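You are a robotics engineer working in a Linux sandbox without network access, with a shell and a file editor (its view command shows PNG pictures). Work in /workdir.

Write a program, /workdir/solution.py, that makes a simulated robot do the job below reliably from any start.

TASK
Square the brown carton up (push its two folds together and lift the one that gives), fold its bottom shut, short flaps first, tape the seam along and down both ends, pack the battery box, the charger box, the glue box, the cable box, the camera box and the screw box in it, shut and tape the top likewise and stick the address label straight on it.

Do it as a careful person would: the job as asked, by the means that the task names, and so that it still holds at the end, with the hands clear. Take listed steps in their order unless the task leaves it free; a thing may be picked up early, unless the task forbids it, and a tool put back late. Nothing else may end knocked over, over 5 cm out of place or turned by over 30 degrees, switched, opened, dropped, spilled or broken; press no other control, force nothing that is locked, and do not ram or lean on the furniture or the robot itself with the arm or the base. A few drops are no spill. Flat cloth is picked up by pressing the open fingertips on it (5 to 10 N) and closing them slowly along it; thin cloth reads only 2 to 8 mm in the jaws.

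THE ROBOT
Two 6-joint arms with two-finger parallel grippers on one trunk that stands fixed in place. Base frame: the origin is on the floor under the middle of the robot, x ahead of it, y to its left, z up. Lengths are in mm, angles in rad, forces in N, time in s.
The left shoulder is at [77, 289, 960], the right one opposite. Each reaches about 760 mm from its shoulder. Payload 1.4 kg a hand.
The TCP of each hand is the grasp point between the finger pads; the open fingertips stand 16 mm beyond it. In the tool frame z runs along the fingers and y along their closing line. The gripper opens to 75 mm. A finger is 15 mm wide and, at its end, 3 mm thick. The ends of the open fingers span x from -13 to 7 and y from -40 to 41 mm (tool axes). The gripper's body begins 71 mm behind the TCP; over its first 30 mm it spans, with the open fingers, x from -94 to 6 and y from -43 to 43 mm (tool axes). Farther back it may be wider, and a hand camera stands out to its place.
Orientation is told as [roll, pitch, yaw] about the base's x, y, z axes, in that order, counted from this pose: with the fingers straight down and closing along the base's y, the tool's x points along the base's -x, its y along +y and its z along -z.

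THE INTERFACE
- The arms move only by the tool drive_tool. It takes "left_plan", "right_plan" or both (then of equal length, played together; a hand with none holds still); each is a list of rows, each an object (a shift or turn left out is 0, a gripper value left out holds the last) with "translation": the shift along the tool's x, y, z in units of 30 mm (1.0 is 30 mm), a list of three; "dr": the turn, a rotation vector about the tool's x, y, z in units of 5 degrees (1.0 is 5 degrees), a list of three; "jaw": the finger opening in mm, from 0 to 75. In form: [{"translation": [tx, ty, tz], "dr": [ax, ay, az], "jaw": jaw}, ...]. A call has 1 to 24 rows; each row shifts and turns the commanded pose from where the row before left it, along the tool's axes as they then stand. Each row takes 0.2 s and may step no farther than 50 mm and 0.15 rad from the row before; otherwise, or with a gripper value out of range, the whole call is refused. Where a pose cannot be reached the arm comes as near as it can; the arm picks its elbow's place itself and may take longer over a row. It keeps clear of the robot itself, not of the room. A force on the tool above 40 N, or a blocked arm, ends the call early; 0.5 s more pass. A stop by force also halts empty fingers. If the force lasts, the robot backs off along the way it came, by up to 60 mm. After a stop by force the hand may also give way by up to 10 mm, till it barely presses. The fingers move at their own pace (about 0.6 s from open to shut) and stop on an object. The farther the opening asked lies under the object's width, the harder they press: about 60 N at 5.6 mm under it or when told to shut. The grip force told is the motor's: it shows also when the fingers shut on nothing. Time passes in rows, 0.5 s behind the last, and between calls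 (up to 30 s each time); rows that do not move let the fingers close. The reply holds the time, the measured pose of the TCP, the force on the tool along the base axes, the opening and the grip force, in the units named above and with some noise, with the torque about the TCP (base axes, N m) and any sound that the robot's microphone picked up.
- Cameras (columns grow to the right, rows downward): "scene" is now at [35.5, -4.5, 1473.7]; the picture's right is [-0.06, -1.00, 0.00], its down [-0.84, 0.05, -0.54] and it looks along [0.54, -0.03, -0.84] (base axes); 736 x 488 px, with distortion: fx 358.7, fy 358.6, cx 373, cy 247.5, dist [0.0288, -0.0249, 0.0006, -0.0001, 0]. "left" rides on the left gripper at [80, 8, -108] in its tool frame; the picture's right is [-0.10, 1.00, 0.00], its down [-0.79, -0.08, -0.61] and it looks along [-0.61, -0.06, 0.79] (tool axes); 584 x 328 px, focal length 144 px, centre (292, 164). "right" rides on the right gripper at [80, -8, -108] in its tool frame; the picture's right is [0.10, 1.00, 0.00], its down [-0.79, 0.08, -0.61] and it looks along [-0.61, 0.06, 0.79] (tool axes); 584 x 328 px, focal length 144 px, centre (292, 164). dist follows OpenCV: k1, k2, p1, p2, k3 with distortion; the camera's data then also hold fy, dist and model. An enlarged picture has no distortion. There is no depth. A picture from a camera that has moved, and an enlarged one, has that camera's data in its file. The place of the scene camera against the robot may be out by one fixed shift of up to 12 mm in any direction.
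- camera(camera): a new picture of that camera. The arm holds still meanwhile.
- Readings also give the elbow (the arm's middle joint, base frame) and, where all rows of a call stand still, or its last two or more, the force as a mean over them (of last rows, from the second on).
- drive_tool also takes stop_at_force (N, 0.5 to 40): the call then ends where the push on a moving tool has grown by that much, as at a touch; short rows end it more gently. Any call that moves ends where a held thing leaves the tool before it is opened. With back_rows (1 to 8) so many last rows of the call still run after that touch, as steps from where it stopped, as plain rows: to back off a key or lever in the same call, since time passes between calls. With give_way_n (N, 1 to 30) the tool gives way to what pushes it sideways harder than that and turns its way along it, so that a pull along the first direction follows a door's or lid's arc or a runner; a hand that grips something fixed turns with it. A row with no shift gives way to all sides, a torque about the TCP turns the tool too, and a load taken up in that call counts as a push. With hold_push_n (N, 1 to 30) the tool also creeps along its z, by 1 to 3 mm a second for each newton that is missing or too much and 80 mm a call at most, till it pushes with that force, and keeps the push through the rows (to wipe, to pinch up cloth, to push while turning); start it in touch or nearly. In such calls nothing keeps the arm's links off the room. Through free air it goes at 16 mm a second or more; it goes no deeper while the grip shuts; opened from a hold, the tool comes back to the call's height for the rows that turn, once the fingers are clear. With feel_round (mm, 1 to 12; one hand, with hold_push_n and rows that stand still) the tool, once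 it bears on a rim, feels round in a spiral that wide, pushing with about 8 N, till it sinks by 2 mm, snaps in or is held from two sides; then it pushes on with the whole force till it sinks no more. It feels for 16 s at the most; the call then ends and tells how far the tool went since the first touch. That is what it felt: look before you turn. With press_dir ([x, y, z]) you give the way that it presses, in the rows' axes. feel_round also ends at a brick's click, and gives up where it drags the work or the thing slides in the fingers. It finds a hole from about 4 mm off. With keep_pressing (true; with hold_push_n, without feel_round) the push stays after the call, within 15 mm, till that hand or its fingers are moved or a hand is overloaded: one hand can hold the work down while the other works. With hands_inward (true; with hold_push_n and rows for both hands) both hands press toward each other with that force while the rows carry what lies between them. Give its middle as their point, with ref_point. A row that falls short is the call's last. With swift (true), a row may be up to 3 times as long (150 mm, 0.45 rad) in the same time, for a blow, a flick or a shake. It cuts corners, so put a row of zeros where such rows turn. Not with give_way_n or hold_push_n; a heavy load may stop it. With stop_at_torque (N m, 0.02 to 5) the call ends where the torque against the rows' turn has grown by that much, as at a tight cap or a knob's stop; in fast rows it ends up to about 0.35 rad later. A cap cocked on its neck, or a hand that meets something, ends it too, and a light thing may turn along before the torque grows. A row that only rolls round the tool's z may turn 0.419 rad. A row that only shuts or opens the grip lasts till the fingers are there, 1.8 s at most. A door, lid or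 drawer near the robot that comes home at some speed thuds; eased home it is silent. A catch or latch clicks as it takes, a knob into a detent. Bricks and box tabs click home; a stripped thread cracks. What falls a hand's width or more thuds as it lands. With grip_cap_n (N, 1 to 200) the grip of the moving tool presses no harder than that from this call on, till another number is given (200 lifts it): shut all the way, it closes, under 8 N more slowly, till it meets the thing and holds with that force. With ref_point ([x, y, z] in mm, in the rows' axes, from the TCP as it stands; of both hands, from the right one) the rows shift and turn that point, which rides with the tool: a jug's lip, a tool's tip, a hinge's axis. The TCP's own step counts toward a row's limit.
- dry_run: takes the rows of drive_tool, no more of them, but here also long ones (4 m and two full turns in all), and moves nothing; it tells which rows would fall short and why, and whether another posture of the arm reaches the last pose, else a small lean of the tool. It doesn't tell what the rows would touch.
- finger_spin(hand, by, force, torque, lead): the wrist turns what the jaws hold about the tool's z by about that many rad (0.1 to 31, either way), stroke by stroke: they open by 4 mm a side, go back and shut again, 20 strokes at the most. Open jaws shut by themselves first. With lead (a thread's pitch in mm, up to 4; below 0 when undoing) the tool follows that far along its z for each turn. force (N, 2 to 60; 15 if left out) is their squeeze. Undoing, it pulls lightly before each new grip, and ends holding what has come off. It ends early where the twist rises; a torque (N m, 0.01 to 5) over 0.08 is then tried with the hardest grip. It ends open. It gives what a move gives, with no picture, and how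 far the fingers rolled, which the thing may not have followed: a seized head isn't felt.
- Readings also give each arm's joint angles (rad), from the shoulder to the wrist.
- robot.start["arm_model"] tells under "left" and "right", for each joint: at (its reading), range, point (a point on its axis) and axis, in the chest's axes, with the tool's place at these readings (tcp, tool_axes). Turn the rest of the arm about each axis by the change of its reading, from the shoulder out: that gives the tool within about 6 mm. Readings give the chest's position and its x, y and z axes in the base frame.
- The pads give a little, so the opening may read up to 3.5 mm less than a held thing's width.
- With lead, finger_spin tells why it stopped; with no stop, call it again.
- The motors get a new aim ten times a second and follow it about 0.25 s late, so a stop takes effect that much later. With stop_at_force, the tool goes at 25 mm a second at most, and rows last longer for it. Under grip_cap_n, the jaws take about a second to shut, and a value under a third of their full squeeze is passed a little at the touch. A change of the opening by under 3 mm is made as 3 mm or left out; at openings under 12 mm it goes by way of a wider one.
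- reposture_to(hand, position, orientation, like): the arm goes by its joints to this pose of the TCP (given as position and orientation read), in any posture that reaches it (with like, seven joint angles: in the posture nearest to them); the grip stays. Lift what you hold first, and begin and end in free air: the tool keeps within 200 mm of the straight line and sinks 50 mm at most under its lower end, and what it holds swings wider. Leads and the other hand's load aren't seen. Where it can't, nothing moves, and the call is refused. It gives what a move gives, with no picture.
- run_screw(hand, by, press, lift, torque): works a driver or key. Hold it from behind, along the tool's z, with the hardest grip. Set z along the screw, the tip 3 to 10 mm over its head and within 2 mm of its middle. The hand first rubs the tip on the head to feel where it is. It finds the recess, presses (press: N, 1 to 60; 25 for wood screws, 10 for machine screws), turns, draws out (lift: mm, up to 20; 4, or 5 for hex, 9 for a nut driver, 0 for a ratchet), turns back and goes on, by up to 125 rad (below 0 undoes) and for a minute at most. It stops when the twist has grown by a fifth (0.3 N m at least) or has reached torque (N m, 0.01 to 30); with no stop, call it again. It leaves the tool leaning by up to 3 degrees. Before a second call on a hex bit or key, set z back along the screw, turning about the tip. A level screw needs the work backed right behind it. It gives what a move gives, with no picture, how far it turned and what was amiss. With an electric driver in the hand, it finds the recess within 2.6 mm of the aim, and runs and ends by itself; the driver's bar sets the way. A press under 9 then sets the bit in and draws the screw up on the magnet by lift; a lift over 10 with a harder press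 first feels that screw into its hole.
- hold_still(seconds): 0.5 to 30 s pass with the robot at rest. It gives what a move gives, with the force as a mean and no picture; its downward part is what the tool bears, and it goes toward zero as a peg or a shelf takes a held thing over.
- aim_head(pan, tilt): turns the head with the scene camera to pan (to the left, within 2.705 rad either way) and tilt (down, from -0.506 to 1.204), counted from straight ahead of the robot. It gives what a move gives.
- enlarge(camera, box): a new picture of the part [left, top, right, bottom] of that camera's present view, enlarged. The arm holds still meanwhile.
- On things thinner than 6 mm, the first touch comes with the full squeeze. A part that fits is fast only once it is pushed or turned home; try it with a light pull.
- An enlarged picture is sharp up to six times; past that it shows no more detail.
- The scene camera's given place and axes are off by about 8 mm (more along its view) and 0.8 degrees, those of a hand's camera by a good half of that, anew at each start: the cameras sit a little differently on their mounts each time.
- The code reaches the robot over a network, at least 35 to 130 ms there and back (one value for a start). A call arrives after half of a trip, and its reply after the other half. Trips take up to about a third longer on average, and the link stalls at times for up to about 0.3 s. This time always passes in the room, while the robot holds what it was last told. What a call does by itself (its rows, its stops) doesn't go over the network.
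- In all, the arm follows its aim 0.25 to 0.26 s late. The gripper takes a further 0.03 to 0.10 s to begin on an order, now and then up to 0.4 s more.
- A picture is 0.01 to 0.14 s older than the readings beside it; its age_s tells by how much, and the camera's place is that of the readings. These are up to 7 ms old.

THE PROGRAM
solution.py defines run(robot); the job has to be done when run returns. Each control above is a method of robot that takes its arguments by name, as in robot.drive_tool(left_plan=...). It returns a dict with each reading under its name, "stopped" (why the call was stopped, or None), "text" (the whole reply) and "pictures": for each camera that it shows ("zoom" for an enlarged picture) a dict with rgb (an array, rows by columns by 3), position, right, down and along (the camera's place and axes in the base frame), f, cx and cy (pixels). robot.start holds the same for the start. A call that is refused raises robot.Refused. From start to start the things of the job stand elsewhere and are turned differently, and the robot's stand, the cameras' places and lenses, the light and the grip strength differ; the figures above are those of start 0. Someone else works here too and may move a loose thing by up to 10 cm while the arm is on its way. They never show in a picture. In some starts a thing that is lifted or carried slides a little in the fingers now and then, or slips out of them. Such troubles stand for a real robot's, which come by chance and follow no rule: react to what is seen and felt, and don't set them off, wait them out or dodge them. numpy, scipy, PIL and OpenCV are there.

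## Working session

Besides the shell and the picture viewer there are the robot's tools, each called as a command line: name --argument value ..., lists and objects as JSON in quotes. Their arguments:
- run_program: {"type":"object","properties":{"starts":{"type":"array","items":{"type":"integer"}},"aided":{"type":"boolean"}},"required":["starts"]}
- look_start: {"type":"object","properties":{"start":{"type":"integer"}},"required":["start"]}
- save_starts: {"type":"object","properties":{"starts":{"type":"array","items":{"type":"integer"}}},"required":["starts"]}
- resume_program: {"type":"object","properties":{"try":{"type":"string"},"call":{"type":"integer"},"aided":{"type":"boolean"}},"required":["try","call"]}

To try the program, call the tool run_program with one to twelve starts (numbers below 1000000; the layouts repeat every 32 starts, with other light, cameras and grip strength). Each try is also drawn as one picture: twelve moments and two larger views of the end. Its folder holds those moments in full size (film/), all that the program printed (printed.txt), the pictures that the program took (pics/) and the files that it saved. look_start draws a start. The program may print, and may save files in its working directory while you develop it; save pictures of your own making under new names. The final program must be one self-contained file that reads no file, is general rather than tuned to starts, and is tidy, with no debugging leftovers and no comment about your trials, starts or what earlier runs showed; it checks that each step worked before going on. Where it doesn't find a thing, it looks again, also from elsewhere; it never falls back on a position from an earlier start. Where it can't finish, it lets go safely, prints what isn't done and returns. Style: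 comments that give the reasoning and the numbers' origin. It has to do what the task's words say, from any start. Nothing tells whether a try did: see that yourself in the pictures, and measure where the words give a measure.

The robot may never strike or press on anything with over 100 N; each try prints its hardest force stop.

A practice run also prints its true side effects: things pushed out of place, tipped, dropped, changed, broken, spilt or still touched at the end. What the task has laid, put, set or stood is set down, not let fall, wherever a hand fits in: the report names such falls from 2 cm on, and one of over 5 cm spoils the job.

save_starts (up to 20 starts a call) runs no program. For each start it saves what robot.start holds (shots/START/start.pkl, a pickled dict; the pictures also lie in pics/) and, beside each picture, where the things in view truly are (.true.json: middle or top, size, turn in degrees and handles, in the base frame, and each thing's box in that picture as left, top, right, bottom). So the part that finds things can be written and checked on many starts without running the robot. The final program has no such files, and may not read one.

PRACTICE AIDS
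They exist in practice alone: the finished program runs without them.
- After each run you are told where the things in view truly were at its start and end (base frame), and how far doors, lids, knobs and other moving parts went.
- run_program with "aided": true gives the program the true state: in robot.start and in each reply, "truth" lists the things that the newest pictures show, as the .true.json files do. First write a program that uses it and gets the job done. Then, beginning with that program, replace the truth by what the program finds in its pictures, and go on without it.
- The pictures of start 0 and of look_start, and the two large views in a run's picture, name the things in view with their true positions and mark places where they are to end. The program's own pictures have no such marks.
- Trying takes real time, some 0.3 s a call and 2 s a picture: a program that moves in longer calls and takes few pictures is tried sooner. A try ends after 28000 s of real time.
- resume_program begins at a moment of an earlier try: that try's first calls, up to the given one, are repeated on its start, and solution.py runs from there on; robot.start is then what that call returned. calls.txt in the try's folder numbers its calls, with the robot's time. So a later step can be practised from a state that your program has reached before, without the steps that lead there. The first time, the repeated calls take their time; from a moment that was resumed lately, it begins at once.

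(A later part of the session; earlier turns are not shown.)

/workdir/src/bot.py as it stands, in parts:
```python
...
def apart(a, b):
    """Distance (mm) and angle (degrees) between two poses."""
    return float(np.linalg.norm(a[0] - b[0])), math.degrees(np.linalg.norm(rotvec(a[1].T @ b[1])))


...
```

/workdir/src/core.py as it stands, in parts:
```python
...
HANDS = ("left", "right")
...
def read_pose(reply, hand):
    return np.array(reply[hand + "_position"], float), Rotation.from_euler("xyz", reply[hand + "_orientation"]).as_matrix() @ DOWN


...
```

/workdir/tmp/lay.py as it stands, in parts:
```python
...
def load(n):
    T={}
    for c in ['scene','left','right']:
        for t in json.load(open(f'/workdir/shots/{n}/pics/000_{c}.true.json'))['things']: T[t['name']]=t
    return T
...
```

resume_program --try "050_start25" --call 186 --aided true

```text
start 25: the program crashed; ended at 313 s after 9 calls; force stops 0; side effects: order carton back bottom is still touched; order carton front bottom is still touched; order gun is still touched; picture: runs/052_start25/film.png
truly, at the start (base frame, mm): battery box middle [387.0, 116.0, 749.0], turned -144.0 degrees; brown carton inside top [445.0, -105.0, 828.0], turned -90.0 degrees; charger box middle [601.0, 267.0, 757.0], turned 140.0 degrees; glue box middle [444.0, 211.0, 753.0], turned -178.0 degrees; cable box middle [515.0, 85.0, 752.0], turned -2.0 degrees; camera box middle [432.0, 336.0, 751.0], turned -15.0 degrees; screw box middle [550.0, 158.0, 750.0], turned -67.0 degrees; address label middle [665.0, 150.0, 815.0], turned -90.0 degrees; brown carton left bottom flap middle [400.0, -70.0, 749.0], turned to 0.0 degrees (shut 90.0, open 0.0); brown carton front bottom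 flap middle [396.0, -105.0, 742.0], turned to 0.0 degrees (shut 90.0, open 0.0); brown carton left wall middle [490.0, -70.0, 749.0], turned to 2.0 degrees (shut 90.0, open 0.0); brown carton back bottom flap middle [396.0, -275.0, 752.0], turned to 0.0 degrees (shut 90.0, open 0.0); brown carton back wall middle [490.0, -275.0, 752.0], turned to 178.0 degrees (shut 90.0, open 0.0); brown carton left top flap middle [580.0, -70.0, 749.0], turned to 0.0 degrees (shut 90.0, open 0.0); brown carton front top flap middle [584.0, -105.0, 742.0], turned to 0.0 degrees (shut 90.0, open 0.0); brown carton back top flap middle [584.0, -275.0, 752.0], turned to 0.0 degrees (shut 90.0, open 0.0)
truly, at the end (base frame, mm): brown carton middle [352.0, -138.0, 876.0], turned -48.0 degrees; battery box middle [387.0, 116.0, 749.0], turned -144.0 degrees; brown carton inside top [416.0, -80.0, 921.0], turned -48.0 degrees; charger box middle [601.0, 267.0, 757.0], turned 140.0 degrees; glue box middle [444.0, 211.0, 753.0], turned -178.0 degrees; cable box middle [515.0, 95.0, 752.0], turned 4.0 degrees; camera box middle [432.0, 336.0, 751.0], turned -15.0 degrees; screw box middle [550.0, 158.0, 750.0], turned -67.0 degrees; address label middle [665.0, 150.0, 815.0], turned -90.0 degrees; brown carton left bottom flap middle [362.0, -19.0, 921.0], turned to 92.9 degrees (shut 90.0, open 0.0); red tape gun middle [407.0, -520.0, 863.0], turned 46.0 degrees; brown carton back bottom flap middle [446.0, -45.0, 938.0], turned to 74.9 degrees (shut 90.0, open 0.0); brown carton front bottom flap middle [383.0, -110.0, 939.0], turned to 74.6 degrees (shut 90.0, open 0.0); brown carton left wall middle [332.0, 12.0, 876.0], turned to 91.8 degrees (shut 90.0, open 0.0); brown carton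 back wall middle [477.0, -17.0, 876.0], turned to 88.2 degrees (shut 90.0, open 0.0); brown carton right bottom flap middle [466.0, -137.0, 922.0], turned to 92.2 degrees (shut 90.0, open 0.0)
truly, parts that move: brown carton left bottom flap turns from 90 (shut) to 0 (open) degrees: 0 at the start, 0 to 92.9 on the way, 92.9 at the end; brown carton front bottom flap turns from 90 (shut) to 0 (open) degrees: 0 at the start, 0 to 90.3 on the way, 74.6 at the end; brown carton left wall turns from 90 (shut) to 0 (open) degrees: 2 at the start, 2 to 92 on the way, 91.8 at the end; brown carton back bottom flap turns from 90 (shut) to 0 (open) degrees: 0 at the start, 0 to 89.6 on the way, 74.9 at the end; brown carton back wall turns from 90 (shut) to 0 (open) degrees: 178 at the start, 88 to 178 on the way, 88.2 at the end; brown carton left top flap turns from 90 (shut) to 0 (open) degrees: 0 at the start, 0 to 0.8 on the way, 0.8 at the end; brown carton front top flap turns from 90 (shut) to 0 (open) degrees: 0 at the start, 0 to 0 on the way, 0 at the end; brown carton back top flap turns from 90 (shut) to 0 (open) degrees: 0 at the start, 0 to 0 on the way, 0 at the end
restored 302.2 302.2
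held t=309 lF[ 0  1 -3] rF[-1 -1  0] |back B 69|front B 69
[ -5  83 950]
held t=310 lF[ 1  1 -7] rF[-1 -1  0] |back B 89|front B 90
[ -5  92 926]
held t=311 lF[  1   1 -13] rF[-1 -1  0] |back B 90|front B 90
[ -8  82 923]
   cut short: stopped in row 2 (left hand): the arm was blocked (hand on something outside); the commanded pose is now the measured one
Traceback (most recent call last):
  File "solution.py", line 418, in run
    try: f(robot)
         ~^^^^^^^
  File "solution.py", line 591, in run
    A.line('left',*hold_pose(c,yaw,75,up),push=-F*Z,step=6,jaw=w,rows=2);rep(A,'held','front bottom','back bottom');print(loc(A.spot('left')))
    ~~~~~~^^^^^^^^^^^^^^^^^^^^^^^^^^^^^^^^^^^^^^^^^^^^^^^^^^^^^^^^^^^^^^
  File "solution.py", line 293, in line
    return self.follow({hand: [(np.array(p, float), R)]}, jaw=None if jaw is None else {hand: jaw},
           ~~~~~~~~~~~^^^^^^^^^^^^^^^^^^^^^^^^^^^^^^^^^^^^^^^^^^^^^^^^^^^^^^^^^^^^^^^^^^^^^^^^^^^^^
  File "solution.py", line 289, in follow
    return self.play(paths, **options)
           ~~~~~~~~~^^^^^^^^^^^^^^^^^^
  File "solution.py", line 402, in _logged
    assert ok or SOFT
           ^^^^^^^^^^
AssertionError
```

```bash
cd /workdir; cat > tmp/blk.py <<'E'
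import glob
exec(open('src/core.py').read()+open('src/bot.py').read()+open('src/dev.py').read())
ok=[]
for f in sorted(glob.glob('runs/0[2-5]*/log.pkl')):
    if '045' in f: continue
    L=pickle.load(open(f,'rb'))
    for i,(sent,r,good) in enumerate(L):
        if not isinstance(sent,dict): continue
        for h in HANDS:
            d=apart(sent[h],read_pose(r,h))
            if good and i and apart(sent[h],L[i-1][0][h])[0]>.5: ok.append((round(d[0]),round(d[1]),f[5:8],h[0],round(apart(sent[h],L[i-1][0][h])[0])))
            if r['stopped'] and 'blocked' in r['stopped'] and h in r['stopped'] and i: print(f[5:8],h,'before',np.round(apart(L[i-1][0][h],read_pose(L[i-1][1],h))),r['stopped'][:20])
print(sorted(ok)[-12:]);print(sorted(ok,key=lambda e:e[1])[-8:])
E
python3 tmp/blk.py
```

```text
028 right before [35.  7.] stopped in row 6 (ri
051 left before [6. 0.] stopped in row 7 (le
052 left before [121.  23.] stopped in row 2 (le
[(83, 11, '051', 'r', 11), (84, 11, '051', 'r', 54), (84, 12, '051', 'r', 11), (85, 11, '051', 'r', 418), (85, 14, '051', 'r', 16), (88, 15, '051', 'r', 4), (92, 19, '040', 'r', 17), (100, 20, '041', 'l', 31), (121, 22, '051', 'r', 100), (121, 23, '052', 'l', 49), (127, 24, '051', 'r', 4), (127, 24, '051', 'r', 12)]
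[(92, 19, '040', 'r', 17), (100, 20, '041', 'l', 31), (74, 20, '043', 'r', 9), (80, 21, '043', 'r', 42), (121, 22, '051', 'r', 100), (121, 23, '052', 'l', 49), (127, 24, '051', 'r', 12), (127, 24, '051', 'r', 4)]
```

```bash
cd /workdir && ls tmp src runs | head -120
```

```text
runs:
002_start1
004_start12
005_start12
006_start12
007_start12
008_start26
009_start26
010_start26
011_start26
012_start26
013_start25
014_start25
015_start25
016_start25
017_start25
018_start25
019_start25
020_start25
021_start25
022_start25
023_start25
024_start25
025_start25
026_start25
027_start25
028_start25
029_start25
030_start25
031_start25
032_start25
033_start25
034_start25
035_start25
036_start25
037_start25
038_start25
039_start25
040_start25
041_start25
042_start25
043_start25
044_start25
045_start25
046_start25
047_start25
048_start25
049_start25
050_start25
051_start25
052_start25

src:
bot.py
core.py
dev.py

tmp:
ancal.py
blk.py
cal1.py
e1.py
e2.py
e3.py
e4.py
e5.py
e6.py
e7.py
e8.py
e9.py
f1.py
f2.py
f3.py
f4.py
f5.py
f6.py
f7.py
f8.py
f9.py
fit2.py
fitcal.py
fr.py
fr2.py
g1.py
g2.py
g3.py
g4.py
g5.py
g6.py
g7.py
g8.py
g9.py
gm.py
gs.py
gs2.py
gunh.py
gunpics.pkl
h2.py
inhand.py
jl.py
k1.py
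k2.py
k3.py
k4.py
kin0.py
lay.py
log.pkl
m0.png
map.py
mock.py
mockr.py
mont.py
old.py
r1.py
r2.py
rect.py
states.pkl
stats.py
t.png
t1.py
```

```bash
cd /workdir && cat src/core.py src/bot.py
```

```text
import math
import re

import cv2
import numpy as np
from scipy.optimize import least_squares
from scipy.spatial.transform import Rotation

TABLE = 740.0
X, Y, Z = np.eye(3)
DOWN = np.diag([-1.0, 1.0, -1.0])
HANDS = ("left", "right")
SIDE = {"left": 1.0, "right": -1.0}


def vec(*a):
    return np.array(a, float)


def unit(v):
    return np.asarray(v, float) / np.linalg.norm(v)


def turn(axis, degrees):
    return Rotation.from_rotvec(unit(axis) * math.radians(degrees)).as_matrix()


def rotvec(R):
    return Rotation.from_matrix(R).as_rotvec()


def from_rotvec(v):
    return Rotation.from_rotvec(v).as_matrix()


def tool_axes(z, x):
    """Tool orientation with the fingers along z and the camera side toward x."""
    z = unit(z)
    x = unit(x - z * (x @ z))
    return np.column_stack([x, np.cross(z, x), z])


def wrap(degrees, period=360.0):
    return (degrees + period / 2) % period - period / 2


# Link lengths and joint ranges as robot.start["arm_model"] gives them.
UPPER, FORE, FORE_BEND = 264.0, math.hypot(245, 60), math.atan2(60, 245)
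WRIST_LINK, TCP_FROM_WRIST = 74.0, vec(44.0, 0.0, 166.3)
LOW = np.array([-2.583, -1.536, 0.035, -1.536, 0.035, -2.059])
HIGH = np.array([3.019, 2.059, 3.054, 1.536, 3.107, 2.059])


def joints_for(hand, p, R):
    """The six joint angles that put the TCP at this pose, elbow up; None beyond the arm's length."""
    s = -SIDE[hand]
    w = p - R @ TCP_FROM_WRIST - vec(60, 300 * SIDE[hand], 960)
    yaw = math.atan2(w[1], w[0])
    M = from_rotvec(-yaw * Z) @ R
    z = M[:, 2]
    swing = math.asin(np.clip(z[1], -1, 1))
    best = None
    for flip in (0, 1):
        pitch = math.atan2(-z[2], z[0]) + flip * math.pi
        sw = swing if not flip else wrap(math.pi - swing, 2 * math.pi)
        rest = (from_rotvec(pitch * Y) @ from_rotvec(sw * Z)).T @ M
        roll = math.atan2(rest[2, 1], rest[1, 1])
        r = math.hypot(w[0], w[1]) - 20 - WRIST_LINK * math.cos(pitch)
        h = w[2] + WRIST_LINK * math.sin(pitch)
        d = math.hypot(r, h)
        c = (d * d - UPPER ** 2 - FORE ** 2) / (2 * UPPER * FORE)
        if abs(c) > 1:
            continue
        bend = math.acos(c)
        shoulder = math.atan2(r, h) - math.atan2(FORE * math.sin(bend), UPPER + FORE * math.cos(bend))
        elbow = bend + FORE_BEND
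        wrist = wrap(pitch - shoulder - elbow + math.pi / 2, 2 * math.pi)
        q = np.array([s * yaw, shoulder, elbow, wrist, math.pi / 2 - s * sw, s * roll])
        if best is None or slack(q) > slack(best):
            best = q
    return best


def slack(q):
    """Distance (rad) of the tightest joint from its end; a nearly straight elbow counts as an end."""
    if q is None:
        return -1.0
    return float(min((q - LOW).min(), (HIGH - q).min(), q[2] - FORE_BEND - 0.15))


def reach(hand, p, R):
    return slack(joints_for(hand, p, R))


def pose_for(hand, q):
    s = -SIDE[hand]
    A = from_rotvec(s * q[0] * Z)
    pitch = q[1] + q[2] - math.pi / 2 + q[3]
    fore = q[1] + q[2] - FORE_BEND
    w = vec(20 + UPPER * math.sin(q[1]) + FORE * math.sin(fore) + WRIST_LINK * math.cos(pitch), 0,
            UPPER * math.cos(q[1]) + FORE * math.cos(fore) - WRIST_LINK * math.sin(pitch))
    R = A @ from_rotvec(pitch * Y) @ from_rotvec(s * (math.pi / 2 - q[4]) * Z) @ from_rotvec(s * q[5] * X) @ tool_axes(X, -Z)
    return vec(60, 300 * SIDE[hand], 960) + A @ w + R @ TCP_FROM_WRIST, R


def read_pose(reply, hand):
    return np.array(reply[hand + "_position"], float), Rotation.from_euler("xyz", reply[hand + "_orientation"]).as_matrix() @ DOWN


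def read_joints(reply, hand):
    return np.delete(np.array(reply[hand + "_joint angles"], float), 2)


def jacobian(hand, q):
    """Rows: TCP shift (m) and turn (rad) per rad of each joint."""
    p, R = pose_for(hand, q)
    cols = []
    for dq in np.eye(6) * 1e-5:
        p1, R1 = pose_for(hand, q + dq)
        cols.append(np.r_[(p1 - p) / 1000, rotvec(R1 @ R.T)] / 1e-5)
    return np.array(cols).T


class Failed(Exception):
    """A step could not be done; the text says which."""


def blend(a, b, t):
    return a[0] + (b[0] - a[0]) * t, a[1] @ from_rotvec(rotvec(a[1].T @ b[1]) * t)


def apart(a, b):
    """Distance (mm) and angle (degrees) between two poses."""
    return float(np.linalg.norm(a[0] - b[0])), math.degrees(np.linalg.norm(rotvec(a[1].T @ b[1])))


# Each joint is a spring (N m per rad) with dry friction (the lag in rad at which it starts to move).
STIFFNESS = vec(80, 80, 80, 10, 10, 10)
TRIM_LIMIT = vec(20, 30, 30, 60, 60, 60) / 1000


def stiction(q):
    """The shoulder's friction grows with the load, that is with how far out the wrist is."""
    out = UPPER * math.sin(q[1]) + FORE * math.sin(q[1] + q[2] - FORE_BEND)
    return vec(4.5, 3.5 + 0.029 * abs(out), 9, 10, 9, 8) / 1000


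class Arm:
    """One arm's wanted pose, and the command that makes the soft joints arrive there."""

    def __init__(self, hand, reply):
        self.hand = hand
        self.push = np.zeros(3)
        self.load = (0.0, np.zeros(3))
        self.point = np.zeros(3)
        self.zero, self.base = np.zeros(6), np.zeros(3)
        self.restart(reply)

    def place(self, q):
        """Where the tool truly is at these joint readings."""
        p, R = pose_for(self.hand, q + self.zero)
        return p + self.base, R

    def joints(self, p, R):
        """The joint readings at which the tool truly has this pose."""
        q = joints_for(self.hand, p - self.base, R)
        return None if q is None else q - self.zero

    def restart(self, reply):
        self.sent = read_pose(reply, self.hand)
        self.q = read_joints(reply, self.hand)
        self.goal = self.place(self.q)
        self.drag, self.trim, self.push = np.zeros(6), np.zeros((2, 6)), np.zeros(3)

    def lever(self, q, point):
        """Joint torques per newton along x, y and z at this point of the tool frame."""
        J = jacobian(self.hand, q)
        return J[:3].T + np.cross(J[3:].T, pose_for(self.hand, q)[1] @ point / 1000)

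    def lead(self):
        """How far each joint's command runs ahead for friction; trim corrects it for either way."""
        return self.drag * stiction(self.q) + (self.trim[0] * (1 - self.drag) + self.trim[1] * (1 + self.drag)) / 2

    def command(self, pose, push):
        q = self.joints(*pose)
        if q is None:
            raise Failed(f"the {self.hand} hand cannot reach {np.round(pose[0])}")
        self.drag = np.clip(self.drag + (q - self.q) / 0.003, -1, 1)
        self.goal, self.q, self.push = pose, q, push
        lead = self.lead()
        if self.load[0] or push.any():
            lead = lead + (self.lever(q, self.point) @ push + self.lever(q, self.load[1])[:, 2] * self.load[0]) / STIFFNESS
        return pose_for(self.hand, np.clip(q + lead, LOW + 0.004, HIGH - 0.004))


class Arms:
    """Both arms, driven through absolute poses (position, orientation matrix) in the base frame."""

    def __init__(self, robot):
        self.robot = robot
        self.reply = robot.start
        self.arm = {h: Arm(h, robot.start) for h in HANDS}

    def pose(self, hand):
        return self.arm[hand].place(read_joints(self.reply, hand))

    def reach(self, hand, p, R):
        return slack(self.arm[hand].joints(p, R))

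    def goal(self, hand):
        return self.arm[hand].goal

    def width(self, hand):
        return float(self.reply[hand + "_width"])

    def lag(self, hand):
        return self.goal(hand)[0] - self.pose(hand)[0]

    def force(self, hand):
        """Force (N) that the hand puts on the world, from how far its springs are wound up."""
        arm, q = self.arm[hand], read_joints(self.reply, hand)
        torque = (joints_for(hand, *arm.sent) - q - arm.lead()) * STIFFNESS
        torque -= arm.lever(q, arm.load[1])[:, 2] * arm.load[0]
        J = arm.lever(q, arm.point)
        w = 1 / (stiction(q) * STIFFNESS + 0.1)
        return np.linalg.lstsq(J * w[:, None], torque * w, rcond=None)[0]

    def play(self, paths, jaw=None, push=None, **options):
        """One pose a row for each hand; the push (N) ramps to the given one. False if cut short."""
        count = len(next(iter(paths.values())))
        sent, source = {h: [] for h in paths}, []
        ramps = {h: (self.arm[h].push, np.array((push or {}).get(h, self.arm[h].push), float)) for h in paths}
        lead = {h: [self.arm[h].sent[0] - self.goal(h)[0]] for h in paths}
        for i in range(count):
            a = {h: sent[h][-1] if sent[h] else self.arm[h].sent for h in paths}
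            b = {h: self.arm[h].command(paths[h][i], f0 + (f1 - f0) * (i + 1) / count) for h, (f0, f1) in ramps.items()}
            n = max(1, *(math.ceil(max(d / 48, t / 8.4)) for d, t in (apart(a[h], b[h]) for h in paths)))
            source += [i] * n
            for h in paths:
                lead[h].append(b[h][0] - paths[h][i][0])
                sent[h] += [blend(a[h], b[h], (k + 1) / n) for k in range(n)]
        cuts = [0]
        for i in range(len(source)):
            grown = max(np.linalg.norm(lead[h][source[i] + 1] - lead[h][source[cuts[-1]]]) for h in paths)
            if i - cuts[-1] == 24 or grown > 50 and source[i] > source[cuts[-1]]:
                cuts.append(i)
        for first, end in zip(cuts, cuts[1:] + [len(source)]):
            plans, before = {}, {h: self.arm[h].sent for h in paths}
            for hand in paths:
                p, R = before[hand]
                rows = []
                for p1, R1 in sent[hand][first:end]:
                    rows.append({"translation": (R.T @ (p1 - p) / 30).tolist(),
                                 "dr": (np.degrees(rotvec(R.T @ R1)) / 5).tolist()})
                    p, R = p1, R1
                if jaw and hand in jaw:
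                    rows[0]["jaw"] = float(jaw[hand])
                plans[hand + "_plan"] = rows
                self.arm[hand].sent = (p, R)
            self.reply = self.robot.drive_tool(**plans, **options)
            short = {h: str(v) for h in paths for k, v in self.reply.items() if k.startswith(h) and "out of reach" in k}
            if self.reply["stopped"]:
                print("   cut short:", self.reply["stopped"])
                for hand in paths:
                    self.arm[hand].restart(self.reply)
                return False
            if short:
                print("   cut short:", short)
                row = first + min(int(re.search(r"row (\d+)", text)[1]) for text in short.values()) - 1
                for hand in paths:
                    arm, last = self.arm[hand], sent[hand][row]
                    earlier = sent[hand][row - 1] if row > first else before[hand]
                    missed = re.search(r"short by ([\d.]+) mm", short.get(hand, ""))
                    back = min(1.0, float(missed[1]) / max(apart(earlier, last)[0], 1e-3)) if missed else 0.0
                    arm.restart(self.reply)
                    arm.sent = blend(last, earlier, back)
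                return False
        return True

    def follow(self, ways, step=30.0, swing=7.0, rows=1, **options):
        """Go straight from pose to pose, at most step mm and swing degrees a row; hands keep in step."""
        paths = {h: [] for h in ways}
        last = {h: self.goal(h) for h in ways}
        for i in range(len(next(iter(ways.values())))):
            n = max(rows, *(math.ceil(max(d / step, t / swing) - 1e-6) for d, t in (apart(last[h], w[i]) for h, w in ways.items())))
            for h, w in ways.items():
                paths[h] += [blend(last[h], w[i], (k + 1) / n) for k in range(n)]
                last[h] = w[i]
        return self.play(paths, **options)

    def line(self, hand, p, R=None, jaw=None, push=None, **options):
        R = self.goal(hand)[1] if R is None else R
        return self.follow({hand: [(np.array(p, float), R)]}, jaw=None if jaw is None else {hand: jaw},
                           push=None if push is None else {hand: push}, **options)

    def shift(self, hand, by, **options):
        return self.line(hand, self.goal(hand)[0] + by, **options)

    def swing_to(self, goals, **options):
        """Free move with the joints turning evenly, so that no joint meets its end on the way."""
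        ends = {h: self.arm[h].joints(*goal) for h, goal in goals.items()}
        for hand, q in ends.items():
            if slack(q) < 0:
                raise Failed(f"the {hand} hand cannot reach {np.round(goals[hand][0])}")
            self.arm[hand].trim[:] = 0
        n = 1
        while True:
            paths = {h: [self.arm[h].place(self.arm[h].q + (q - self.arm[h].q) * k / n) for k in range(n + 1)] for h, q in ends.items()}
            if all(d < 38 and t < 7.2 for path in paths.values() for d, t in map(apart, path, path[1:])):
                return self.play({h: path[1:] for h, path in paths.items()}, **options)
            n += 1

    def settle(self, *hands, within=1.5, tries=4):
        """In free air: lead each joint on by what it still lacks."""
        for _ in range(tries):
            off = [h for h in hands if np.any(np.array(apart(self.pose(h), self.goal(h))) > (within, max(0.6, within / 2)))]
            if not off:
                return
            for hand in off:
                arm = self.arm[hand]
                lack = arm.q - read_joints(self.reply, hand)
                lack[np.abs(lack) < (0.0015, 0.0015, 0.0015, 0.003, 0.003, 0.005)] = 0
                onward = lack * arm.drag > 0.9 * np.abs(lack)
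                arm.trim += np.where(onward, lack, 0) * np.array([lack < 0, lack > 0])
                arm.trim = np.clip(arm.trim, -TRIM_LIMIT, TRIM_LIMIT)
                arm.drag = np.where(lack != 0, np.sign(lack), arm.drag)
            self.play({h: [self.goal(h)] for h in off})

    def spot(self, hand, pose=None):
        """Where the working point (fingertip, roller) is, now or at the given pose."""
        p, R = pose or self.pose(hand)
        return p + R @ self.arm[hand].point

    def press(self, hand, push, tries=4, most=25.0):
        """Bear on something with this force: the goal follows the working point till the two agree.
        Gives how far the goal has moved along the push."""
        along, moved = unit(push), 0.0
        self.line(hand, self.goal(hand)[0], push=push, rows=3)
        for _ in range(tries):
            gap = float((self.spot(hand) - self.spot(hand, self.goal(hand))) @ along)
            gap = min(gap, most - moved)
            if abs(gap) < 1.5:
                break
            moved += gap
            self.shift(hand, gap * along, step=8)
        return moved

    def grip(self, hand, jaw, **options):
        self.play({hand: [self.goal(hand)]}, jaw={hand: jaw}, **options)
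        return self.width(hand)
```

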